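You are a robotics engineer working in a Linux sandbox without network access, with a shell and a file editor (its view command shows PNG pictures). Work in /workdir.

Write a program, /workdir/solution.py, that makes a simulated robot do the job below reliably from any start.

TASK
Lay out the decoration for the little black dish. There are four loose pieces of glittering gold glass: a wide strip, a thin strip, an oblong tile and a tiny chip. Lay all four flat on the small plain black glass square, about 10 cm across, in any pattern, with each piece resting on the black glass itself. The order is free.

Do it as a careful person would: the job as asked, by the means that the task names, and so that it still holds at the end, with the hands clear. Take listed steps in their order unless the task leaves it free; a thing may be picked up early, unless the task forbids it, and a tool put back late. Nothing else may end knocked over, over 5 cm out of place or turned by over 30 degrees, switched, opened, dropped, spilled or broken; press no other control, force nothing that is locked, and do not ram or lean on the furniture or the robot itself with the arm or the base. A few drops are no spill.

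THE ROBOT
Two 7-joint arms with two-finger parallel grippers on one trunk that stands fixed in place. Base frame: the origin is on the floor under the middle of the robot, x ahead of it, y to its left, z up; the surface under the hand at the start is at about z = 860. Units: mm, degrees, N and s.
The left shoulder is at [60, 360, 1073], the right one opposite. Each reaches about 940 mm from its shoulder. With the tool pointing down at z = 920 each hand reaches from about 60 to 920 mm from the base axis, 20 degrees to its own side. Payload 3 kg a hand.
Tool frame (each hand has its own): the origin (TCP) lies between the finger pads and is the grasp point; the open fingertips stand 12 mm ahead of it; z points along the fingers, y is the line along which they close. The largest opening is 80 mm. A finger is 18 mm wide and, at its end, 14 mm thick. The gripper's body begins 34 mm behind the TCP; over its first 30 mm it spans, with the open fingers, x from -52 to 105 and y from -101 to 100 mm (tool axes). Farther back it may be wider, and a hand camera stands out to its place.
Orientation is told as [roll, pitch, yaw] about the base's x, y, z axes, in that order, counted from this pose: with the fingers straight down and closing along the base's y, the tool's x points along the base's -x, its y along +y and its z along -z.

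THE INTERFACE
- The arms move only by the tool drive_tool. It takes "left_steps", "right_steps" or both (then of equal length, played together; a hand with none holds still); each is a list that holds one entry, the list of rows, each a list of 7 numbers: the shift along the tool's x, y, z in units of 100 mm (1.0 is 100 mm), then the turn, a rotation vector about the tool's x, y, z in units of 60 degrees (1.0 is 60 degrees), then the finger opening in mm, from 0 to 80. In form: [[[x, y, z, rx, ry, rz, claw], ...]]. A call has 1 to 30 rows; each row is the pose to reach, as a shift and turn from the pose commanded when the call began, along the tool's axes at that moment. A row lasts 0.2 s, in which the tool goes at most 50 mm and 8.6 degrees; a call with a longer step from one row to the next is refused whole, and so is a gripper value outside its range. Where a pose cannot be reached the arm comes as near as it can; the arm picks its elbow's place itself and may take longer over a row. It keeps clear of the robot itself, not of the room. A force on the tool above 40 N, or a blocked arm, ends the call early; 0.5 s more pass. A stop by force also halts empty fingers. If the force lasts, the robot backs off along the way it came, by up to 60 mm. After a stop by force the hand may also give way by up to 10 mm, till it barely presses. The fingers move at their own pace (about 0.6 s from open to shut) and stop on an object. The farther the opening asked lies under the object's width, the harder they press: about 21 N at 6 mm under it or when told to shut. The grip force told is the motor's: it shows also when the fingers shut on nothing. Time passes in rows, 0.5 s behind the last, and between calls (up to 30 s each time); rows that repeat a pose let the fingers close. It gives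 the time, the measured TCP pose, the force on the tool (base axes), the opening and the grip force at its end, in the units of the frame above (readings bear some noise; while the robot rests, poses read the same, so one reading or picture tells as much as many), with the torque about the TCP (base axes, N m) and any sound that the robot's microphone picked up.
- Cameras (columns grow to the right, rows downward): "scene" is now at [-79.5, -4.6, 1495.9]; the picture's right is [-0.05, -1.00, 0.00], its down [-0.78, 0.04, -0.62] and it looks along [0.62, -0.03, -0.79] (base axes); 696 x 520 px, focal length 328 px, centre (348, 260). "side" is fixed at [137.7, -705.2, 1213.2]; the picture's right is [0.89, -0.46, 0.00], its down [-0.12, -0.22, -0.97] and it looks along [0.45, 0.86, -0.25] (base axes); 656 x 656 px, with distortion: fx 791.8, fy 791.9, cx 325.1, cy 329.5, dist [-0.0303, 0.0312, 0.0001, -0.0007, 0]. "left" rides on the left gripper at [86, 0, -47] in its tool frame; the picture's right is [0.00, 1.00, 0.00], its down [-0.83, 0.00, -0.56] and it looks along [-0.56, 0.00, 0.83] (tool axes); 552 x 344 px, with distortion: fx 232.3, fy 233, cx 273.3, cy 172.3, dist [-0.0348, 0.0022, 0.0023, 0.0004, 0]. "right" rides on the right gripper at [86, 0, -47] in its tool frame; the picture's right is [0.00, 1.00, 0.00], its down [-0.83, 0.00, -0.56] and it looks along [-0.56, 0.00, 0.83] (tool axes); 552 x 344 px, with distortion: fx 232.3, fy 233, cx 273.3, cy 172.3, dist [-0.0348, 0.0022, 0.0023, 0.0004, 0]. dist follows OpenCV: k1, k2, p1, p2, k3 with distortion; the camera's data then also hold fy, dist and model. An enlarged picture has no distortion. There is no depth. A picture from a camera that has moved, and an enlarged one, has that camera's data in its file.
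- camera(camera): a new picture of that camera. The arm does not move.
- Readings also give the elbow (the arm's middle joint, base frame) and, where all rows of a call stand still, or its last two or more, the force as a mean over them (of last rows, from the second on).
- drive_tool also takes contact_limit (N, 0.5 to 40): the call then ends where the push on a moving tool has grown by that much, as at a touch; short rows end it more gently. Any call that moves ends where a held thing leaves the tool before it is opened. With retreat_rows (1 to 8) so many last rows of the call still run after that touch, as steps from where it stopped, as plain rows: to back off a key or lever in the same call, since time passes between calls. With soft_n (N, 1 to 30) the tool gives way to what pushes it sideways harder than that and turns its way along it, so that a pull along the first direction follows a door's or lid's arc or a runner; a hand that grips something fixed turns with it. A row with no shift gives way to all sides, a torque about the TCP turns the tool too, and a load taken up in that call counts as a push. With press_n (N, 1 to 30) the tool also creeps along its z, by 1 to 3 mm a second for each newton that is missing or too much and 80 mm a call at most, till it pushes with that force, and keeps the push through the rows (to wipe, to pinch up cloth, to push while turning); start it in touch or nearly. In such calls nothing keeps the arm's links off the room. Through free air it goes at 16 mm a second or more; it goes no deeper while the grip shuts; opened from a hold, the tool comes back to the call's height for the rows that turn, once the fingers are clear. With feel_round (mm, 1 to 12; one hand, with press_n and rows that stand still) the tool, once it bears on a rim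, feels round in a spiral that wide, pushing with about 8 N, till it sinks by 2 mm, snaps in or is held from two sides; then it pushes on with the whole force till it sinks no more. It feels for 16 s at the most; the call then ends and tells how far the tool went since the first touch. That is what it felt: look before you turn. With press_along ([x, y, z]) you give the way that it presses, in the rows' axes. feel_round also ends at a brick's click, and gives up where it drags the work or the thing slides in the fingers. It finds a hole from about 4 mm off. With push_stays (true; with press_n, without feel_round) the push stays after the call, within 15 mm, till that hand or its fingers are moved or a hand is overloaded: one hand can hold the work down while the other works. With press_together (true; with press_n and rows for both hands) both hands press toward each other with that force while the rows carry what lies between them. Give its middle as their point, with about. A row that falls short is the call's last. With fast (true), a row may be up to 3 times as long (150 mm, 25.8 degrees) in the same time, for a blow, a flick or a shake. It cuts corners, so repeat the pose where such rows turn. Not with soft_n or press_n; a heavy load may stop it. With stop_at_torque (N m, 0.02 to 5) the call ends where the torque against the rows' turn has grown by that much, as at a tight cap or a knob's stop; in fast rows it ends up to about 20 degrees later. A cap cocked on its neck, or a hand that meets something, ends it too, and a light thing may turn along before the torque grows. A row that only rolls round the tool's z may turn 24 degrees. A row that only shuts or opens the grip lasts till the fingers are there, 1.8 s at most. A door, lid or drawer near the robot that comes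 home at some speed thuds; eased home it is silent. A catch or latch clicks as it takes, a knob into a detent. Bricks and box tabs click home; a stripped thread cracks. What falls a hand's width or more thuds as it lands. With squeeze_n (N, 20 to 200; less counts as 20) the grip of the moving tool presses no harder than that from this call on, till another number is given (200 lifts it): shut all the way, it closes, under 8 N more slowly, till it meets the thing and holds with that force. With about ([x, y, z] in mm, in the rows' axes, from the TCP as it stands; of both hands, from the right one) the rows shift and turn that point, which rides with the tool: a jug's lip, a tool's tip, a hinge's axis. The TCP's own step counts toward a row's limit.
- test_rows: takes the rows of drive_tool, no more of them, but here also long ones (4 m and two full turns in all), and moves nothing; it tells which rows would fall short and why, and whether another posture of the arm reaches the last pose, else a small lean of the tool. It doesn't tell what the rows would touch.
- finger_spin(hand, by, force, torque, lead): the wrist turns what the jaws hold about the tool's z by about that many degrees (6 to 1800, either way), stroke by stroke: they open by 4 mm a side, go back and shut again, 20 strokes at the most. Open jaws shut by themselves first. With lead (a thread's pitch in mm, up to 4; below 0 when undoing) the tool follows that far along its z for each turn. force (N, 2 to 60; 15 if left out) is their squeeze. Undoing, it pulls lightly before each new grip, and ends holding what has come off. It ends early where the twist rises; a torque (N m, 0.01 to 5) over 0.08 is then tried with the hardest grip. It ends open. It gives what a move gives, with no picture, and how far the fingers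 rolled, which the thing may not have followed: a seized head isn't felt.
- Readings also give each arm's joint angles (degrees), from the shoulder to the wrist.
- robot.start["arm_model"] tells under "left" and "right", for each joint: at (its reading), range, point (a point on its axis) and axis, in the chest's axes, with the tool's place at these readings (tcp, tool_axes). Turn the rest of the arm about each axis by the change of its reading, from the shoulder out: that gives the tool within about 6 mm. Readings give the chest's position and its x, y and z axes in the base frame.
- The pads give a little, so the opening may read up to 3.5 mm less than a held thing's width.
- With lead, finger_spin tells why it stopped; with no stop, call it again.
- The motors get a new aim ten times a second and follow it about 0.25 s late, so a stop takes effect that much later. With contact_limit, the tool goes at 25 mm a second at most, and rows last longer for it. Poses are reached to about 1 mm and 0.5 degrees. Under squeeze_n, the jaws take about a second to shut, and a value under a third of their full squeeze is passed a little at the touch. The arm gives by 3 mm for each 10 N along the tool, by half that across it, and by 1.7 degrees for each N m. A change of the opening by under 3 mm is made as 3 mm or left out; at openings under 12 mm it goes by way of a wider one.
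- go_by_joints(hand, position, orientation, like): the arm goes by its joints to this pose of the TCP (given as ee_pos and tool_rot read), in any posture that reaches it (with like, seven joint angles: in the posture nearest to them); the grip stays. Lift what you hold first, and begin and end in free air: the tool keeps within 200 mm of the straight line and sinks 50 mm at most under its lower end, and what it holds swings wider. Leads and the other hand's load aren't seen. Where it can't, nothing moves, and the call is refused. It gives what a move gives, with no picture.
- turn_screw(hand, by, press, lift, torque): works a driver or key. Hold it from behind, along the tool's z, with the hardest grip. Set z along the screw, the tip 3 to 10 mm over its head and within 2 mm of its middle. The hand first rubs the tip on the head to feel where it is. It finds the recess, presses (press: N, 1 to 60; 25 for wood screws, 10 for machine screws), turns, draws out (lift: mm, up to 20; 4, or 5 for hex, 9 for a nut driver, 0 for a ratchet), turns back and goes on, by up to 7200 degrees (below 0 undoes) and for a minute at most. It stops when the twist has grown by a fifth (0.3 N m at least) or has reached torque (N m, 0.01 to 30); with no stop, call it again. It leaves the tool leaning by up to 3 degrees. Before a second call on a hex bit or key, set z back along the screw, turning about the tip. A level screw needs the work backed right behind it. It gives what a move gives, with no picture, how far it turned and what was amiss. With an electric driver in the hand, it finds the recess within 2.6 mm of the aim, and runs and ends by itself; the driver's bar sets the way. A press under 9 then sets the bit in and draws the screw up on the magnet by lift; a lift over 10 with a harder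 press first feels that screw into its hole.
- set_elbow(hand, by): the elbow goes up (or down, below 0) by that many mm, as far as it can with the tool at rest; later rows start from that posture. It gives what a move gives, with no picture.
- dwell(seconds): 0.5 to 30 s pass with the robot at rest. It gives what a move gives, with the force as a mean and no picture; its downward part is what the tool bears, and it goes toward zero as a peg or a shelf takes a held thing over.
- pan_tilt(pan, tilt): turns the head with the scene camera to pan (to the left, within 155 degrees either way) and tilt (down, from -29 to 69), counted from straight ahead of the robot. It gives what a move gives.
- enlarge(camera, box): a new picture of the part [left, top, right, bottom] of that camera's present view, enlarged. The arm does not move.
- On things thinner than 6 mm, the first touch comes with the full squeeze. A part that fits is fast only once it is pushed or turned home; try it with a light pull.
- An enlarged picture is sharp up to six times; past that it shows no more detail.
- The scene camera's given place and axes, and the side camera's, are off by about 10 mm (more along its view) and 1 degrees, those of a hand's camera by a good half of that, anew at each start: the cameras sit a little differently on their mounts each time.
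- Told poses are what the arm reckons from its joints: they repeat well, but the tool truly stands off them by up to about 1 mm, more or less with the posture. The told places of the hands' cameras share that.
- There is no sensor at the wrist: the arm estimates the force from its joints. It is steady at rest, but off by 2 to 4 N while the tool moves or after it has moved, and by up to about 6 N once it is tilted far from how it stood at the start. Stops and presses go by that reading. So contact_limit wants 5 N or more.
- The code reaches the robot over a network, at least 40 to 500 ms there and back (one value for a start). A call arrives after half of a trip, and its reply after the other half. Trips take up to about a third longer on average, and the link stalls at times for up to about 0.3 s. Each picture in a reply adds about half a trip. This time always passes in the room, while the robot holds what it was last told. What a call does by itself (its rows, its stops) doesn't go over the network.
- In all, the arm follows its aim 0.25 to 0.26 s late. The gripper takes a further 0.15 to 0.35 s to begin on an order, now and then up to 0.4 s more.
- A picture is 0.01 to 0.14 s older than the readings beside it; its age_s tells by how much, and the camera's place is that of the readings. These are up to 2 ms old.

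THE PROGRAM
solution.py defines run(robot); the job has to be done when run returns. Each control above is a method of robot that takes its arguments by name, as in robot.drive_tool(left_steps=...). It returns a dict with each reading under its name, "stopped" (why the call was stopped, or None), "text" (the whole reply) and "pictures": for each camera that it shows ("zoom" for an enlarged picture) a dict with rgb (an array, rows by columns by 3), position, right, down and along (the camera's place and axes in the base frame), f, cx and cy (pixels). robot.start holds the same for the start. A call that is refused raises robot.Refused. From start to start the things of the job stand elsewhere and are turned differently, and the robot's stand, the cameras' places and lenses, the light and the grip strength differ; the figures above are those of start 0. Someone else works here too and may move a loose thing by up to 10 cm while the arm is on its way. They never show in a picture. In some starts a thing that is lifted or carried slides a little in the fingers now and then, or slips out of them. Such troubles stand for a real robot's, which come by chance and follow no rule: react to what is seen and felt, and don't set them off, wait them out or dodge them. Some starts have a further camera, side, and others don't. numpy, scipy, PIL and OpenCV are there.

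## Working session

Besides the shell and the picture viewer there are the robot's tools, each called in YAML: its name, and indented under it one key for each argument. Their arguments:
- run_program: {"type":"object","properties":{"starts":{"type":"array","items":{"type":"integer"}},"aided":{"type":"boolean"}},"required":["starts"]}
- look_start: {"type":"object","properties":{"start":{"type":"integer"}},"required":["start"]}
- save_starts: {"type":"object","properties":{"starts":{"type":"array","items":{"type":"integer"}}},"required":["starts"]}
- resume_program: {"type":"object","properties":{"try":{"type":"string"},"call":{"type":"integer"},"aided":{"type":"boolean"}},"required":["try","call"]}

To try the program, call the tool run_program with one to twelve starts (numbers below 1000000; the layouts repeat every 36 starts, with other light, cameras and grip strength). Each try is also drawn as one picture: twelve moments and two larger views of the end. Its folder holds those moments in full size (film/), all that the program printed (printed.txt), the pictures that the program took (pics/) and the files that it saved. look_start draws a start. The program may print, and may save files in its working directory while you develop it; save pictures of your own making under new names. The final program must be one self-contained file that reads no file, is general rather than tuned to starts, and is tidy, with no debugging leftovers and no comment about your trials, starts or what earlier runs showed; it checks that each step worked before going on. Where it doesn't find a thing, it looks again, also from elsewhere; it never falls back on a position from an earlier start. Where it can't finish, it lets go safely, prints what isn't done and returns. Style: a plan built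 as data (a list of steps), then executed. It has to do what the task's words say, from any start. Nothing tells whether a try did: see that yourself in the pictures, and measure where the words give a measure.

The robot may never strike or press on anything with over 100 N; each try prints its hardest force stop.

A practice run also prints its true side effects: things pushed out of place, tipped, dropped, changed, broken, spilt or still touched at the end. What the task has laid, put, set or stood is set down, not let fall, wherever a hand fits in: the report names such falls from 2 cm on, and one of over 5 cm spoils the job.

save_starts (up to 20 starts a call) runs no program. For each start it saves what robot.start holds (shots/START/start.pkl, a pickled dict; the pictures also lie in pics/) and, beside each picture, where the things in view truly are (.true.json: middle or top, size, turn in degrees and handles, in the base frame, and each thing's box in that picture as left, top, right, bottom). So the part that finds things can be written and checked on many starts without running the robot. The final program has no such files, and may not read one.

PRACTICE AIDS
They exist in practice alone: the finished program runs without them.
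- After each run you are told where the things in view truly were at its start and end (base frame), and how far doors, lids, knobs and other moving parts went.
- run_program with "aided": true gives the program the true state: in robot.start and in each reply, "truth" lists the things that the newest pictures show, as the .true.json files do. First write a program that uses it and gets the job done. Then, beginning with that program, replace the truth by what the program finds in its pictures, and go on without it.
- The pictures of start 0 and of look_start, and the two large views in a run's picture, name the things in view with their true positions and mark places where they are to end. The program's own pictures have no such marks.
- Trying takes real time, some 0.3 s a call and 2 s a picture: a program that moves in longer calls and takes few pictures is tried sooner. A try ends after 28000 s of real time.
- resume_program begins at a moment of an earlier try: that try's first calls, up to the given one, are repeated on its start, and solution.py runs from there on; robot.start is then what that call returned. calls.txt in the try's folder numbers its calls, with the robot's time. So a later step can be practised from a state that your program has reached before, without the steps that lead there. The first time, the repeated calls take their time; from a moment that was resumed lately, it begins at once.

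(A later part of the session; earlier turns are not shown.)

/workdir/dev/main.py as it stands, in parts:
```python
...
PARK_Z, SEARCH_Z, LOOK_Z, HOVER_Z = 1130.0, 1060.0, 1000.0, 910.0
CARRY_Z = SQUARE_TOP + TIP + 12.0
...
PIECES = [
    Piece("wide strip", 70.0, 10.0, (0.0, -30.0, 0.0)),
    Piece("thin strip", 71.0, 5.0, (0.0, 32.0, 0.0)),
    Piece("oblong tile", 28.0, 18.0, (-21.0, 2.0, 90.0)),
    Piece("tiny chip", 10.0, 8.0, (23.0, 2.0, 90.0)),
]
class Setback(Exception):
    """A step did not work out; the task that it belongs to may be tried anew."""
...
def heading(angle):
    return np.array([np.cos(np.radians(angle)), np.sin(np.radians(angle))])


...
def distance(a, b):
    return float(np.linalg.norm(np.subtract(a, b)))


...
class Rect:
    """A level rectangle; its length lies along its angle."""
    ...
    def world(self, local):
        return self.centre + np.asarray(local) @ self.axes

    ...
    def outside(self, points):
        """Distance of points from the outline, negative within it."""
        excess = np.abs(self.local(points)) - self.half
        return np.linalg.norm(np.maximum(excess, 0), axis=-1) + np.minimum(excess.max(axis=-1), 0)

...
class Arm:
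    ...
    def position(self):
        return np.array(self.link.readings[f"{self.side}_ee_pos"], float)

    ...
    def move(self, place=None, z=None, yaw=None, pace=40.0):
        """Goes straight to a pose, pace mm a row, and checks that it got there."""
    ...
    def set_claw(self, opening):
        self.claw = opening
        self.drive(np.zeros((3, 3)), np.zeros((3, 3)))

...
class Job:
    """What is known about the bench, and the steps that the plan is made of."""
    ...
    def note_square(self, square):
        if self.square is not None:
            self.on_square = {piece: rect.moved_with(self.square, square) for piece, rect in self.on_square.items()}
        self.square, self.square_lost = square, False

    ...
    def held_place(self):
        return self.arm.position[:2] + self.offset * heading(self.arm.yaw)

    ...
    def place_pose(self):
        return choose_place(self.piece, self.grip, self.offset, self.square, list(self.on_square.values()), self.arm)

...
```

run_program:
  starts: [44,46,47,48,50,51,52,54,55,56,60,69]
  aided: true

```text
start 44: the program ran to its end; ended at 202 s after 110 calls; force stops 0; side effects: none; picture: runs/008_start44/film.png
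truly, at the start (base frame, mm): wide dichroic glass strip middle [551.0, -214.0, 864.0], turned -67.0 degrees; black glass square middle [429.0, 131.0, 861.0], turned 16.0 degrees; thin dichroic glass strip middle [675.0, -35.0, 864.0], turned 45.0 degrees; dichroic glass tile middle [663.0, -13.0, 864.0], turned -123.0 degrees; small dichroic glass chip middle [663.0, -33.0, 864.0], turned 166.0 degrees; big black glass sheet middle [664.0, -157.0, 861.0], turned -90.0 degrees; big white glass sheet middle [776.0, -279.0, 864.0], turned -90.0 degrees; white glass square middle [585.0, -485.0, 861.0], turned -88.0 degrees; turquoise frit jar lid middle [850.0, -475.0, 965.0], turned -152.0 degrees; turquoise frit jar middle [850.0, -475.0, 915.0], turned -152.0 degrees; long clear glass sheet middle [859.0, 57.0, 864.0], turned 53.0 degrees; clear glass strip middle [650.0, 445.0, 869.0], turned -87.0 degrees; gridded cutting board middle [670.0, 445.0, 864.0], turned -90.0 degrees; teaspoon middle [755.0, -540.0, 867.0], turned -87.0 degrees; vanilla frit jar lid middle [835.0, -580.0, 945.0], turned -85.0 degrees; clear glass square middle [585.0, -605.0, 861.0], turned -93.0 degrees
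truly, at the end (base frame, mm): wide dichroic glass strip middle [440.0, 101.0, 864.0], turned 16.0 degrees; black glass square middle [429.0, 131.0, 861.0], turned 16.0 degrees; thin dichroic glass strip middle [419.0, 162.0, 864.0], turned 15.0 degrees; dichroic glass tile middle [410.0, 127.0, 864.0], turned -72.0 degrees; small dichroic glass chip middle [451.0, 139.0, 864.0], turned -75.0 degrees; clear glass square middle [585.0, -605.0, 861.0], turned -93.0 degrees; white glass square middle [585.0, -485.0, 861.0], turned -88.0 degrees; measuring jug middle [595.0, 765.0, 932.0], turned -90.0 degrees; clear glass strip middle [650.0, 445.0, 869.0], turned -87.0 degrees; gridded cutting board middle [670.0, 445.0, 864.0], turned -90.0 degrees; fused white glass blank middle [572.0, -855.0, 863.0], turned -92.0 degrees
done: lay the wide strip
done: lay the thin strip
done: lay the oblong tile
done: lay the tiny chip
done: take the hands away
all four pieces lie flat on the black square
calls 110

start 46: the program ran to its end; ended at 175 s after 103 calls; force stops 0; side effects: none; picture: runs/008_start46/film.png
truly, at the start (base frame, mm): wide dichroic glass strip middle [540.0, -45.0, 864.0], turned -39.0 degrees; black glass square middle [376.0, -17.0, 861.0], turned -54.0 degrees; thin dichroic glass strip middle [625.0, 15.0, 864.0], turned 45.0 degrees; dichroic glass tile middle [613.0, 37.0, 864.0], turned -123.0 degrees; small dichroic glass chip middle [613.0, 17.0, 864.0], turned 166.0 degrees; white glass square middle [535.0, -435.0, 861.0], turned -88.0 degrees; clear glass strip middle [600.0, 495.0, 869.0], turned -87.0 degrees; gridded cutting board middle [620.0, 495.0, 864.0], turned -90.0 degrees; big black glass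 sheet middle [614.0, -107.0, 861.0], turned -90.0 degrees; long clear glass sheet middle [809.0, 107.0, 864.0], turned 53.0 degrees; big white glass sheet middle [726.0, -229.0, 864.0], turned -90.0 degrees; glass scoring wheel middle [814.0, 420.0, 868.0], turned -82.0 degrees; marker pen middle [865.0, 380.0, 869.0], turned -78.0 degrees; turquoise frit jar lid middle [800.0, -425.0, 965.0], turned -152.0 degrees; clear glass square middle [535.0, -555.0, 861.0], turned -93.0 degrees; turquoise frit jar middle [800.0, -425.0, 915.0], turned -152.0 degrees
truly, at the end (base frame, mm): wide dichroic glass strip middle [394.0, -41.0, 864.0], turned 36.0 degrees; black glass square middle [376.0, -17.0, 861.0], turned -54.0 degrees; thin dichroic glass strip middle [357.0, 8.0, 864.0], turned 35.0 degrees; dichroic glass tile middle [358.0, -28.0, 864.0], turned 127.0 degrees; small dichroic glass chip middle [393.0, -3.0, 864.0], turned 125.0 degrees; clear glass square middle [535.0, -555.0, 861.0], turned -93.0 degrees; white glass square middle [535.0, -435.0, 861.0], turned -88.0 degrees; measuring jug middle [545.0, 815.0, 932.0], turned -90.0 degrees; clear glass strip middle [600.0, 495.0, 869.0], turned -87.0 degrees; gridded cutting board middle [620.0, 495.0, 864.0], turned -90.0 degrees; fused white glass blank middle [522.0, -805.0, 863.0], turned -92.0 degrees; frit cup middle [715.0, -635.0, 888.0], turned -90.0 degrees; teaspoon middle [705.0, -490.0, 867.0], turned -87.0 degrees
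done: lay the wide strip
done: lay the thin strip
done: lay the oblong tile
done: lay the tiny chip
done: take the hands away
all four pieces lie flat on the black square
calls 103

start 47: the program ran to its end; ended at 168 s after 116 calls; force stops 0; side effects: none; picture: runs/008_start47/film.png
truly, at the start (base frame, mm): wide dichroic glass strip middle [560.0, -78.0, 864.0], turned 27.0 degrees; black glass square middle [350.0, 10.0, 861.0], turned -127.0 degrees; thin dichroic glass strip middle [675.0, 15.0, 864.0], turned 45.0 degrees; dichroic glass tile middle [663.0, 37.0, 864.0], turned -123.0 degrees; small dichroic glass chip middle [663.0, 17.0, 864.0], turned 166.0 degrees; white glass square middle [585.0, -435.0, 861.0], turned -88.0 degrees; big black glass sheet middle [664.0, -107.0, 861.0], turned -90.0 degrees; long clear glass sheet middle [859.0, 107.0, 864.0], turned 53.0 degrees; clear glass strip middle [650.0, 495.0, 869.0], turned -87.0 degrees; gridded cutting board middle [670.0, 495.0, 864.0], turned -90.0 degrees; big white glass sheet middle [776.0, -229.0, 864.0], turned -90.0 degrees; clear glass square middle [585.0, -555.0, 861.0], turned -93.0 degrees; glass scoring wheel middle [864.0, 420.0, 868.0], turned -82.0 degrees; marker pen middle [915.0, 380.0, 869.0], turned -78.0 degrees; turquoise frit jar lid middle [850.0, -425.0, 965.0], turned -152.0 degrees
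truly, at the end (base frame, mm): wide dichroic glass strip middle [456.0, 37.0, 864.0], turned -124.0 degrees; black glass square middle [431.0, 53.0, 861.0], turned -124.0 degrees; thin dichroic glass strip middle [405.0, 72.0, 864.0], turned -124.0 degrees; dichroic glass tile middle [419.0, 37.0, 864.0], turned 147.0 degrees; small dichroic glass chip middle [442.0, 73.0, 864.0], turned 144.0 degrees; clear glass square middle [585.0, -555.0, 861.0], turned -93.0 degrees; white glass square middle [585.0, -435.0, 861.0], turned -88.0 degrees; measuring jug middle [595.0, 815.0, 932.0], turned -90.0 degrees; clear glass strip middle [650.0, 495.0, 869.0], turned -87.0 degrees; fused white glass blank middle [572.0, -805.0, 863.0], turned -92.0 degrees; gridded cutting board middle [670.0, 495.0, 864.0], turned -90.0 degrees
setback (lay the wide strip): the views of the square do not agree
done: lay the wide strip
done: lay the thin strip
done: lay the oblong tile
done: lay the tiny chip
done: take the hands away
all four pieces lie flat on the black square
calls 116

start 48: the program ran to its end; ended at 166 s after 107 calls; force stops 0; side effects: none; picture: runs/008_start48/film.png
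truly, at the start (base frame, mm): wide dichroic glass strip middle [572.0, -61.0, 864.0], turned 120.0 degrees; black glass square middle [349.0, -57.0, 861.0], turned 29.0 degrees; thin dichroic glass strip middle [675.0, 15.0, 864.0], turned 45.0 degrees; dichroic glass tile middle [663.0, 37.0, 864.0], turned -123.0 degrees; small dichroic glass chip middle [663.0, 17.0, 864.0], turned 166.0 degrees; big black glass sheet middle [664.0, -107.0, 861.0], turned -90.0 degrees; big white glass sheet middle [776.0, -229.0, 864.0], turned -90.0 degrees; clear glass strip middle [650.0, 495.0, 869.0], turned -87.0 degrees; white glass square middle [585.0, -435.0, 861.0], turned -88.0 degrees; turquoise frit jar lid middle [850.0, -425.0, 965.0], turned -152.0 degrees; gridded cutting board middle [670.0, 495.0, 864.0], turned -90.0 degrees; turquoise frit jar middle [850.0, -425.0, 915.0], turned -152.0 degrees; teaspoon middle [755.0, -490.0, 867.0], turned -87.0 degrees; vanilla frit jar lid middle [835.0, -530.0, 945.0], turned -85.0 degrees; clear glass square middle [585.0, -555.0, 861.0], turned -93.0 degrees; long clear glass sheet middle [859.0, 107.0, 864.0], turned 53.0 degrees
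truly, at the end (base frame, mm): wide dichroic glass strip middle [363.0, -84.0, 864.0], turned -151.0 degrees; black glass square middle [349.0, -57.0, 861.0], turned 29.0 degrees; thin dichroic glass strip middle [334.0, -29.0, 864.0], turned 29.0 degrees; dichroic glass tile middle [329.0, -66.0, 864.0], turned 121.0 degrees; small dichroic glass chip middle [368.0, -44.0, 864.0], turned 118.0 degrees; clear glass square middle [585.0, -555.0, 861.0], turned -93.0 degrees; white glass square middle [585.0, -435.0, 861.0], turned -88.0 degrees; measuring jug middle [595.0, 815.0, 932.0], turned -90.0 degrees; clear glass strip middle [650.0, 495.0, 869.0], turned -87.0 degrees; fused white glass blank middle [572.0, -805.0, 863.0], turned -92.0 degrees; gridded cutting board middle [670.0, 495.0, 864.0], turned -90.0 degrees
done: lay the wide strip
done: lay the thin strip
done: lay the oblong tile
done: lay the tiny chip
done: take the hands away
all four pieces lie flat on the black square
calls 107

start 50: the program ran to its end; ended at 163 s after 105 calls; force stops 0; side effects: none; picture: runs/008_start50/film.png
truly, at the start (base frame, mm): wide dichroic glass strip middle [580.0, -144.0, 864.0], turned -20.0 degrees; black glass square middle [365.0, 66.0, 861.0], turned -156.0 degrees; thin dichroic glass strip middle [625.0, 15.0, 864.0], turned 45.0 degrees; dichroic glass tile middle [613.0, 37.0, 864.0], turned -123.0 degrees; small dichroic glass chip middle [613.0, 17.0, 864.0], turned 166.0 degrees; big black glass sheet middle [614.0, -107.0, 861.0], turned -90.0 degrees; big white glass sheet middle [726.0, -229.0, 864.0], turned -90.0 degrees; white glass square middle [535.0, -435.0, 861.0], turned -88.0 degrees; long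 clear glass sheet middle [809.0, 107.0, 864.0], turned 53.0 degrees; turquoise frit jar lid middle [800.0, -425.0, 965.0], turned -152.0 degrees; clear glass strip middle [600.0, 495.0, 869.0], turned -87.0 degrees; turquoise frit jar middle [800.0, -425.0, 915.0], turned -152.0 degrees; gridded cutting board middle [620.0, 495.0, 864.0], turned -90.0 degrees; glass scoring wheel middle [814.0, 420.0, 868.0], turned -82.0 degrees; marker pen middle [865.0, 380.0, 869.0], turned -78.0 degrees; clear glass square middle [535.0, -555.0, 861.0], turned -93.0 degrees
truly, at the end (base frame, mm): wide dichroic glass strip middle [376.0, 39.0, 864.0], turned 24.0 degrees; black glass square middle [365.0, 66.0, 861.0], turned -156.0 degrees; thin dichroic glass strip middle [352.0, 96.0, 864.0], turned 24.0 degrees; dichroic glass tile middle [345.0, 59.0, 864.0], turned 115.0 degrees; small dichroic glass chip middle [385.0, 77.0, 864.0], turned 112.0 degrees; clear glass square middle [535.0, -555.0, 861.0], turned -93.0 degrees; white glass square middle [535.0, -435.0, 861.0], turned -88.0 degrees; clear glass strip middle [600.0, 495.0, 869.0], turned -87.0 degrees; measuring jug middle [545.0, 815.0, 932.0], turned -90.0 degrees; gridded cutting board middle [620.0, 495.0, 864.0], turned -90.0 degrees; fused white glass blank middle [522.0, -805.0, 863.0], turned -92.0 degrees; frit cup middle [715.0, -635.0, 888.0], turned -90.0 degrees; teaspoon middle [705.0, -490.0, 867.0], turned -87.0 degrees
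done: lay the wide strip
done: lay the thin strip
done: lay the oblong tile
done: lay the tiny chip
done: take the hands away
all four pieces lie flat on the black square
calls 105

start 51: the program ran to its end; ended at 180 s after 101 calls; force stops 0; side effects: none; picture: runs/008_start51/film.png
truly, at the start (base frame, mm): wide dichroic glass strip middle [681.0, 54.0, 864.0], turned -81.0 degrees; black glass square middle [417.0, -37.0, 861.0], turned -27.0 degrees; thin dichroic glass strip middle [675.0, 115.0, 864.0], turned 45.0 degrees; dichroic glass tile middle [663.0, 137.0, 864.0], turned -123.0 degrees; small dichroic glass chip middle [663.0, 117.0, 864.0], turned 166.0 degrees; big black glass sheet middle [664.0, -7.0, 861.0], turned -90.0 degrees; white glass square middle [585.0, -335.0, 861.0], turned -88.0 degrees; big white glass sheet middle [776.0, -129.0, 864.0], turned -90.0 degrees; turquoise frit jar lid middle [850.0, -325.0, 965.0], turned -152.0 degrees; turquoise frit jar middle [850.0, -325.0, 915.0], turned -152.0 degrees; clear glass square middle [585.0, -455.0, 861.0], turned -93.0 degrees; teaspoon middle [755.0, -390.0, 867.0], turned -87.0 degrees; vanilla frit jar lid middle [835.0, -430.0, 945.0], turned -85.0 degrees; vanilla frit jar middle [835.0, -430.0, 905.0], turned -85.0 degrees; narrow glue brush middle [925.0, 1.0, 864.0], turned -92.0 degrees
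truly, at the end (base frame, mm): wide dichroic glass strip middle [444.0, -51.0, 864.0], turned -117.0 degrees; black glass square middle [417.0, -37.0, 861.0], turned -27.0 degrees; thin dichroic glass strip middle [390.0, -22.0, 864.0], turned -117.0 degrees; dichroic glass tile middle [406.0, -55.0, 864.0], turned 154.0 degrees; small dichroic glass chip middle [425.0, -17.0, 864.0], turned 152.0 degrees; fused white glass blank middle [572.0, -705.0, 863.0], turned -92.0 degrees; clear glass square middle [585.0, -455.0, 861.0], turned -93.0 degrees; clear glass strip middle [650.0, 595.0, 869.0], turned -87.0 degrees; gridded cutting board middle [670.0, 595.0, 864.0], turned -90.0 degrees; white glass square middle [585.0, -335.0, 861.0], turned -88.0 degrees; kiln power switch middle [673.0, -785.0, 926.0], turned to -13.0 degrees (shut -13.0, open 13.0); kiln-washed dish mould middle [575.0, -850.0, 871.0], turned -90.0 degrees
truly, parts that move: kiln power switch turns from -13 (shut) to 13 (open) degrees: -13 at the start, -13 to -13 on the way, -13 at the end
done: lay the wide strip
done: lay the thin strip
done: lay the oblong tile
done: lay the tiny chip
done: take the hands away
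all four pieces lie flat on the black square
calls 101

start 52: the program ran to its end; ended at 180 s after 105 calls; force stops 0; side effects: none; picture: runs/008_start52/film.png
truly, at the start (base frame, mm): wide dichroic glass strip middle [577.0, -45.0, 864.0], turned -18.0 degrees; black glass square middle [379.0, -35.0, 861.0], turned -36.0 degrees; thin dichroic glass strip middle [675.0, -35.0, 864.0], turned 45.0 degrees; dichroic glass tile middle [663.0, -13.0, 864.0], turned -123.0 degrees; small dichroic glass chip middle [663.0, -33.0, 864.0], turned 166.0 degrees; white glass square middle [585.0, -485.0, 861.0], turned -88.0 degrees; big black glass sheet middle [664.0, -157.0, 861.0], turned -90.0 degrees; big white glass sheet middle [776.0, -279.0, 864.0], turned -90.0 degrees; turquoise frit jar lid middle [850.0, -475.0, 965.0], turned -152.0 degrees; clear glass square middle [585.0, -605.0, 861.0], turned -93.0 degrees; clear glass strip middle [650.0, 445.0, 869.0], turned -87.0 degrees; turquoise frit jar middle [850.0, -475.0, 915.0], turned -152.0 degrees; teaspoon middle [755.0, -540.0, 867.0], turned -87.0 degrees; gridded cutting board middle [670.0, 445.0, 864.0], turned -90.0 degrees; vanilla frit jar lid middle [835.0, -580.0, 945.0], turned -85.0 degrees; vanilla frit jar middle [835.0, -580.0, 905.0], turned -85.0 degrees
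truly, at the end (base frame, mm): wide dichroic glass strip middle [403.0, -52.0, 864.0], turned 54.0 degrees; black glass square middle [379.0, -35.0, 861.0], turned -36.0 degrees; thin dichroic glass strip middle [353.0, -15.0, 864.0], turned 54.0 degrees; dichroic glass tile middle [363.0, -48.0, 864.0], turned 145.0 degrees; small dichroic glass chip middle [388.0, -13.0, 864.0], turned 142.0 degrees; clear glass square middle [585.0, -605.0, 861.0], turned -93.0 degrees; white glass square middle [585.0, -485.0, 861.0], turned -88.0 degrees; measuring jug middle [595.0, 765.0, 932.0], turned -90.0 degrees; clear glass strip middle [650.0, 445.0, 869.0], turned -87.0 degrees; gridded cutting board middle [670.0, 445.0, 864.0], turned -90.0 degrees; fused white glass blank middle [572.0, -855.0, 863.0], turned -92.0 degrees
done: lay the wide strip
done: lay the thin strip
done: lay the oblong tile
done: lay the tiny chip
done: take the hands away
all four pieces lie flat on the black square
calls 105

start 54: the program ran to its end; ended at 179 s after 103 calls; force stops 0; side effects: none; picture: runs/008_start54/film.png
truly, at the start (base frame, mm): wide dichroic glass strip middle [749.0, -168.0, 864.0], turned 178.0 degrees; black glass square middle [432.0, 88.0, 861.0], turned -126.0 degrees; thin dichroic glass strip middle [675.0, -85.0, 864.0], turned 45.0 degrees; dichroic glass tile middle [663.0, -63.0, 864.0], turned -123.0 degrees; small dichroic glass chip middle [663.0, -83.0, 864.0], turned 166.0 degrees; big black glass sheet middle [664.0, -207.0, 861.0], turned -90.0 degrees; clear glass strip middle [650.0, 395.0, 869.0], turned -87.0 degrees; gridded cutting board middle [670.0, 395.0, 864.0], turned -90.0 degrees; big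 white glass sheet middle [776.0, -329.0, 864.0], turned -90.0 degrees; white glass square middle [585.0, -535.0, 861.0], turned -88.0 degrees; glass scoring wheel middle [864.0, 320.0, 868.0], turned -82.0 degrees; turquoise frit jar lid middle [850.0, -525.0, 965.0], turned -152.0 degrees; marker pen middle [915.0, 280.0, 869.0], turned -78.0 degrees; long clear glass sheet middle [859.0, 7.0, 864.0], turned 53.0 degrees
truly, at the end (base frame, mm): wide dichroic glass strip middle [456.0, 70.0, 864.0], turned -126.0 degrees; black glass square middle [432.0, 88.0, 861.0], turned -126.0 degrees; thin dichroic glass strip middle [405.0, 107.0, 864.0], turned 54.0 degrees; dichroic glass tile middle [418.0, 71.0, 864.0], turned 144.0 degrees; small dichroic glass chip middle [442.0, 109.0, 864.0], turned 143.0 degrees; measuring jug middle [595.0, 715.0, 932.0], turned -90.0 degrees; white glass square middle [585.0, -535.0, 861.0], turned -88.0 degrees; clear glass square middle [585.0, -655.0, 861.0], turned -93.0 degrees; glass grinder plug middle [570.0, 894.0, 938.0], turned 0.0 degrees; clear glass strip middle [650.0, 395.0, 869.0], turned -87.0 degrees
done: lay the wide strip
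done: lay the thin strip
done: lay the oblong tile
done: lay the tiny chip
done: take the hands away
all four pieces lie flat on the black square
calls 103

start 55: the program ran to its end; ended at 152 s after 101 calls; force stops 0; side effects: none; picture: runs/008_start55/film.png
truly, at the start (base frame, mm): wide dichroic glass strip middle [544.0, -79.0, 864.0], turned 169.0 degrees; black glass square middle [473.0, 58.0, 861.0], turned 119.0 degrees; thin dichroic glass strip middle [625.0, -135.0, 864.0], turned 45.0 degrees; dichroic glass tile middle [613.0, -113.0, 864.0], turned -123.0 degrees; small dichroic glass chip middle [613.0, -133.0, 864.0], turned 166.0 degrees; big black glass sheet middle [614.0, -257.0, 861.0], turned -90.0 degrees; glass scoring wheel middle [814.0, 270.0, 868.0], turned -82.0 degrees; long clear glass sheet middle [809.0, -43.0, 864.0], turned 53.0 degrees; marker pen middle [865.0, 230.0, 869.0], turned -78.0 degrees; gridded cutting board middle [620.0, 345.0, 864.0], turned -90.0 degrees; clear glass strip middle [600.0, 345.0, 869.0], turned -87.0 degrees; big white glass sheet middle [726.0, -379.0, 864.0], turned -90.0 degrees; kiln wash jar lid middle [1000.0, -70.0, 944.0], turned -90.0 degrees; white glass square middle [535.0, -585.0, 861.0], turned -88.0 degrees; diamond hand pad middle [1025.0, 170.0, 873.0], turned -96.0 degrees; wide wash brush middle [915.0, -129.0, 864.0], turned -88.0 degrees
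truly, at the end (base frame, mm): wide dichroic glass strip middle [489.0, 31.0, 864.0], turned -151.0 degrees; black glass square middle [473.0, 58.0, 861.0], turned 119.0 degrees; thin dichroic glass strip middle [457.0, 86.0, 864.0], turned 28.0 degrees; dichroic glass tile middle [455.0, 49.0, 864.0], turned -59.0 degrees; small dichroic glass chip middle [494.0, 69.0, 864.0], turned -62.0 degrees; measuring jug middle [545.0, 665.0, 932.0], turned -90.0 degrees; white glass square middle [535.0, -585.0, 861.0], turned -88.0 degrees; clear glass square middle [535.0, -705.0, 861.0], turned -93.0 degrees; glass grinder plug middle [520.0, 844.0, 938.0], turned 0.0 degrees; grinder switch middle [685.0, 660.0, 899.0], turned to -13.0 degrees (shut -13.0, open 13.0); glass grinder cord middle [597.0, 811.0, 869.0]; clear glass strip middle [600.0, 345.0, 869.0], turned -87.0 degrees; gridded cutting board middle [620.0, 345.0, 864.0], turned -90.0 degrees
truly, parts that move: grinder switch turns from -13 (shut) to 13 (open) degrees: -13 at the start, -13 to -13 on the way, -13 at the end
done: lay the wide strip
done: lay the thin strip
done: lay the oblong tile
done: lay the tiny chip
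done: take the hands away
all four pieces lie flat on the black square
calls 101

start 56: the program ran to its end; ended at 196 s after 103 calls; force stops 0; side effects: none; picture: runs/008_start56/film.png
truly, at the start (base frame, mm): wide dichroic glass strip middle [609.0, -96.0, 864.0], turned 5.0 degrees; black glass square middle [418.0, -40.0, 861.0], turned -98.0 degrees; thin dichroic glass strip middle [675.0, -85.0, 864.0], turned 45.0 degrees; dichroic glass tile middle [663.0, -63.0, 864.0], turned -123.0 degrees; small dichroic glass chip middle [663.0, -83.0, 864.0], turned 166.0 degrees; big black glass sheet middle [664.0, -207.0, 861.0], turned -90.0 degrees; big white glass sheet middle [776.0, -329.0, 864.0], turned -90.0 degrees; clear glass strip middle [650.0, 395.0, 869.0], turned -87.0 degrees; gridded cutting board middle [670.0, 395.0, 864.0], turned -90.0 degrees; white glass square middle [585.0, -535.0, 861.0], turned -88.0 degrees; turquoise frit jar lid middle [850.0, -525.0, 965.0], turned -152.0 degrees; glass scoring wheel middle [864.0, 320.0, 868.0], turned -82.0 degrees; turquoise frit jar middle [850.0, -525.0, 915.0], turned -152.0 degrees; narrow glue brush middle [925.0, -199.0, 864.0], turned -92.0 degrees; marker pen middle [915.0, 280.0, 869.0], turned -78.0 degrees; teaspoon middle [755.0, -590.0, 867.0], turned -87.0 degrees
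truly, at the end (base frame, mm): wide dichroic glass strip middle [449.0, -45.0, 864.0], turned 82.0 degrees; black glass square middle [419.0, -39.0, 861.0], turned -98.0 degrees; thin dichroic glass strip middle [387.0, -36.0, 864.0], turned 82.0 degrees; dichroic glass tile middle [413.0, -61.0, 864.0], turned 173.0 degrees; small dichroic glass chip middle [421.0, -16.0, 864.0], turned 169.0 degrees; measuring jug middle [595.0, 715.0, 932.0], turned -90.0 degrees; white glass square middle [585.0, -535.0, 861.0], turned -88.0 degrees; clear glass square middle [585.0, -655.0, 861.0], turned -93.0 degrees; glass grinder plug middle [570.0, 894.0, 938.0], turned 0.0 degrees; clear glass strip middle [650.0, 395.0, 869.0], turned -87.0 degrees
done: lay the wide strip
done: lay the thin strip
done: lay the oblong tile
done: lay the tiny chip
done: take the hands away
all four pieces lie flat on the black square
calls 103

start 60: the program ran to its end; ended at 185 s after 111 calls; force stops 0; side effects: none; picture: runs/008_start60/film.png
truly, at the start (base frame, mm): wide dichroic glass strip middle [655.0, -202.0, 864.0], turned -103.0 degrees; black glass square middle [530.0, 158.0, 861.0], turned -124.0 degrees; thin dichroic glass strip middle [675.0, -35.0, 864.0], turned 45.0 degrees; dichroic glass tile middle [663.0, -13.0, 864.0], turned -123.0 degrees; small dichroic glass chip middle [663.0, -33.0, 864.0], turned 166.0 degrees; clear glass strip middle [650.0, 445.0, 869.0], turned -87.0 degrees; gridded cutting board middle [670.0, 445.0, 864.0], turned -90.0 degrees; big black glass sheet middle [664.0, -157.0, 861.0], turned -90.0 degrees; white glass square middle [585.0, -485.0, 861.0], turned -88.0 degrees; glass scoring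 wheel middle [864.0, 370.0, 868.0], turned -82.0 degrees; big white glass sheet middle [776.0, -279.0, 864.0], turned -90.0 degrees; marker pen middle [915.0, 330.0, 869.0], turned -78.0 degrees; long clear glass sheet middle [859.0, 57.0, 864.0], turned 53.0 degrees; clear glass square middle [585.0, -605.0, 861.0], turned -93.0 degrees; turquoise frit jar lid middle [850.0, -475.0, 965.0], turned -152.0 degrees; turquoise frit jar middle [850.0, -475.0, 915.0], turned -152.0 degrees
truly, at the end (base frame, mm): wide dichroic glass strip middle [555.0, 142.0, 864.0], turned -124.0 degrees; black glass square middle [530.0, 158.0, 861.0], turned -124.0 degrees; thin dichroic glass strip middle [504.0, 176.0, 864.0], turned 56.0 degrees; dichroic glass tile middle [517.0, 140.0, 864.0], turned 147.0 degrees; small dichroic glass chip middle [540.0, 178.0, 864.0], turned 144.0 degrees; clear glass square middle [585.0, -605.0, 861.0], turned -93.0 degrees; white glass square middle [585.0, -485.0, 861.0], turned -88.0 degrees; measuring jug middle [595.0, 765.0, 932.0], turned -90.0 degrees; clear glass strip middle [650.0, 445.0, 869.0], turned -87.0 degrees; gridded cutting board middle [670.0, 445.0, 864.0], turned -90.0 degrees; fused white glass blank middle [572.0, -855.0, 863.0], turned -92.0 degrees
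done: lay the wide strip
done: lay the thin strip
done: lay the oblong tile
done: lay the tiny chip
done: take the hands away
all four pieces lie flat on the black square
calls 111

start 69: the program ran to its end; ended at 197 s after 115 calls; force stops 0; side effects: none; picture: runs/008_start69/film.png
truly, at the start (base frame, mm): wide dichroic glass strip middle [715.0, -180.0, 864.0], turned 3.0 degrees; black glass square middle [319.0, -20.0, 861.0], turned -169.0 degrees; thin dichroic glass strip middle [625.0, -85.0, 864.0], turned 45.0 degrees; dichroic glass tile middle [613.0, -63.0, 864.0], turned -123.0 degrees; small dichroic glass chip middle [613.0, -83.0, 864.0], turned 166.0 degrees; big black glass sheet middle [614.0, -207.0, 861.0], turned -90.0 degrees; long clear glass sheet middle [809.0, 7.0, 864.0], turned 53.0 degrees; big white glass sheet middle [726.0, -329.0, 864.0], turned -90.0 degrees; white glass square middle [535.0, -535.0, 861.0], turned -88.0 degrees; marker pen middle [865.0, 280.0, 869.0], turned -78.0 degrees; glass scoring wheel middle [814.0, 320.0, 868.0], turned -82.0 degrees; kiln wash jar lid middle [1000.0, -20.0, 944.0], turned -90.0 degrees; gridded cutting board middle [620.0, 395.0, 864.0], turned -90.0 degrees; clear glass strip middle [600.0, 395.0, 869.0], turned -87.0 degrees; wide wash brush middle [915.0, -79.0, 864.0], turned -88.0 degrees; turquoise frit jar lid middle [800.0, -525.0, 965.0], turned -152.0 degrees
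truly, at the end (base frame, mm): wide dichroic glass strip middle [325.0, -50.0, 864.0], turned 10.0 degrees; black glass square middle [319.0, -20.0, 861.0], turned -169.0 degrees; thin dichroic glass strip middle [312.0, 11.0, 864.0], turned 11.0 degrees; dichroic glass tile middle [299.0, -23.0, 864.0], turned -78.0 degrees; small dichroic glass chip middle [342.0, -15.0, 864.0], turned 99.0 degrees; measuring jug middle [545.0, 715.0, 932.0], turned -90.0 degrees; white glass square middle [535.0, -535.0, 861.0], turned -88.0 degrees; clear glass square middle [535.0, -655.0, 861.0], turned -93.0 degrees; glass grinder plug middle [520.0, 894.0, 938.0], turned 0.0 degrees; clear glass strip middle [600.0, 395.0, 869.0], turned -87.0 degrees; gridded cutting board middle [620.0, 395.0, 864.0], turned -90.0 degrees; grinder switch middle [685.0, 710.0, 899.0], turned to -13.0 degrees (shut -13.0, open 13.0); teaspoon middle [705.0, -590.0, 867.0], turned -87.0 degrees
truly, parts that move: grinder switch turns from -13 (shut) to 13 (open) degrees: -13 at the start, -13 to -13 on the way, -13 at the end
done: lay the wide strip
done: lay the thin strip
done: lay the oblong tile
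done: lay the tiny chip
done: take the hands away
all four pieces lie flat on the black square
calls 115
```

```bash
cd /workdir && cat > dev/slides.py <<'E'
import sys,pickle,glob; sys.path.insert(0,'dev')
from main import *
for run in sorted(sum((glob.glob('runs/'+a) for a in sys.argv[1:]),[])):
    L=pickle.load(open(f'{run}/log.pkl','rb'))['log']
    cur=None; seq=[]; res=[]
    def flush():
        if len(seq)>1:
            S=np.array(seq); d=np.diff(S[:,:3],axis=0); k=np.linalg.norm(d,axis=1).argmax()
            if np.linalg.norm(d[k])>2.4 or S[:,3].max()>4: res.append(f"{cur[:5]}@{int(S[k+1,4])} step {d[k].round(1)} total {(S[-1,:3]-S[0,:3]).round(1)} tilt {S[:,3].max()}")
    for n,(c,a,r) in enumerate(L,1):
        if c!='drive_tool' or 'truth' not in r: continue
        h='left' if 'left_steps' in a else 'right'
        if a[h+'_steps'][0][-1][-1]>0: flush(); cur=None; seq=[]; continue
        p=np.array(r[h+'_ee_pos']); yaw=r[h+'_tool_rot'][2]
        T=[t for t in r['truth'] if 'dichroic' in t['name']]
        if cur is None:
            op=r[h+'_opening']; cur='thin' if op<5.2 else 'smal' if op<7.6 else 'wide' if op<11 or op>60 else 'dich'
        t=next((t for t in T if t['name'][:4]==cur),None)
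        if t is None: continue
        d=np.array(t['centre'])-p; seq.append((d[:2]@heading(yaw),d[:2]@heading(yaw+90),d[2],t['tilt'],n))
    if res: print(run,*res,sep='\n    ')
E
python3 dev/slides.py '00[678]_*'
```

```text
runs/006_start29
    smal@114 step [-6.   0.6  0.6] total [-6.   1.7  1.1] tilt 0.0
runs/006_start35
    dich@127 step [-3.6  0.3 -0.1] total [-4.5  0.7 -0.3] tilt 1.0
runs/007_start32
    thin@54 step [ 2.  -1.  -1.9] total [ 1.2  0.1 -0.9] tilt 3.0
runs/007_start33
    dich@114 step [-2.5 -0.2 -0.7] total [-2.9  0.3 -0.3] tilt 0.0
runs/007_start7
    dich@76 step [ 3.7 -0.7  0. ] total [ 3.5 -0.1 -0.3] tilt 1.0
    smal@96 step [-7.4 -0.5 -0.5] total [-8.2 -0.4  0.1] tilt 1.0
runs/008_start52
    smal@94 step [-4.8 -0.8 -0.5] total [-4.5 -0.4  0. ] tilt 2.0
```

View /workdir/runs/008_start69/film.png

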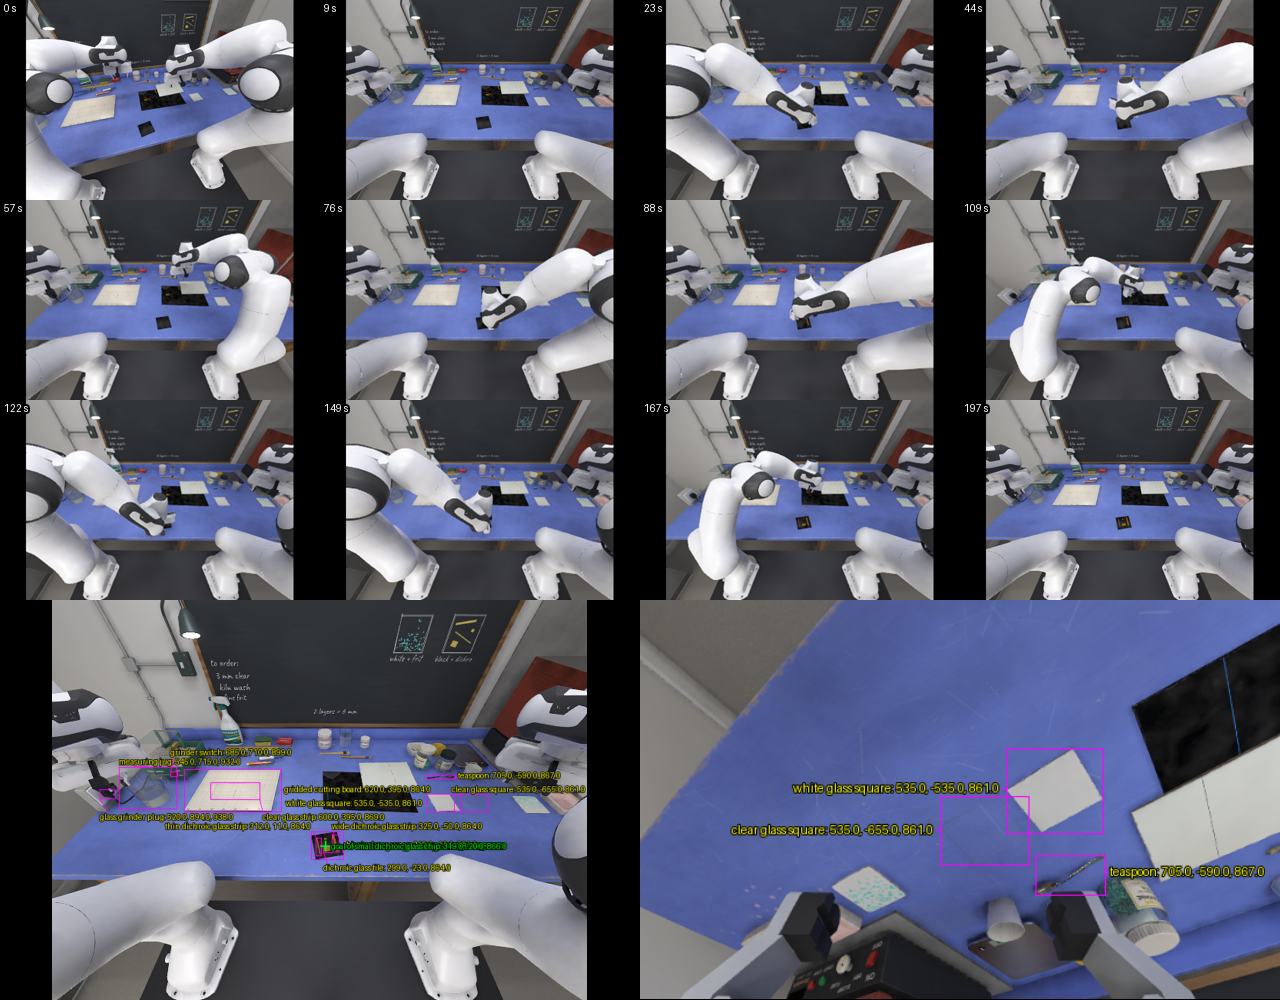

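```bash
cd /workdir && cat > dev/inject.py <<'E'


# ---- development fault injection (not part of the final program)
_run2 = run
def run(robot):
    global LAYING_STEPS
    rng=np.random.default_rng(int(abs(robot.start['left_ee_pos'][0]*10+robot.start['right_ee_pos'][1]*1000)))
    todo={p:list(INJECT(p,rng)) for p in PIECES}
    def pop(job,kind):
        q=todo[job.piece]
        if q and q[0][0]==kind: return q.pop(0)
    def carry(job):
        f=pop(job,'drop'); arm=job.arm
        if f:
            pose=job.place_pose(); a=job.held_place(); way=(pose.centre-a)/distance(pose.centre,a)
            if f[1]=='share': spot=a+f[2]*(pose.centre-a)
            elif f[1]=='rim':
                spot=next(p for p in a+np.outer(np.arange(0,600),way) if job.square.outside(p)<f[2])
            elif f[1]=='sheet':
                t=next(t for t in robot.start['truth'] if 'big black' in t['name']); S=Rect(np.array(t['centre'][:2]),t['yaw'],401,277)
                spot=next((p for p in a+np.outer(np.arange(0,600),way) if S.outside(p)>f[2]),a)
            elif f[1]=='on': spot=job.on_square[PIECES[f[2]]].world(f[3])
            yaw=(arm.yaw+pose.yaw)/2
            arm.move(spot-job.offset*heading(yaw),CARRY_Z,yaw,pace=25); print('INJECT',f,spot.round())
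            arm.set_claw(job.grip.opening); arm.set_claw(0)
            arm.move(arm.position[:2]+40*way,CARRY_Z,yaw,pace=25)
            raise Setback('injected slip')
        f=pop(job,'square')
        if f:
            print('INJECT',f); old=job.square; new=replace(old,centre=old.centre+f[1]*heading(f[2]),angle=old.angle+f[3]); job.note_square(new)
        Job.carry(job)
    def pick(job):
        f=pop(job,'gone')
        if f:
            print('INJECT',f); d=f[1]*heading(f[2]); job.grip=replace(job.grip,centre=job.grip.centre+d); job.leads[job.piece]=[job.leads[job.piece][0]+d]
            job.arm.move(job.grip.centre,HOVER_Z)
        Job.pick(job)
    def set_down(job):
        f=pop(job,'slide')
        if f:
            print('INJECT',f); job.arm.move(job.arm.position[:2]+f[1]*heading(job.square.angle+f[2]))
        Job.set_down(job)
    LAYING_STEPS=tuple({Job.carry:carry,Job.pick:pick,Job.set_down:set_down}.get(s,s) for s in LAYING_STEPS)
    _run2(robot)
E
cat > dev/cfgA.py <<'E'
def INJECT(p,rng):
    k=rng.integers(3)
    yield [('drop','share',rng.uniform(.2,.85)),('drop','rim',rng.uniform(-4,4)),('drop','sheet',rng.uniform(-4,4))][k]
E
cat dev/main.py dev/recorder.py dev/inject.py dev/cfgA.py > solution.py
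```

```text
(no output)
```

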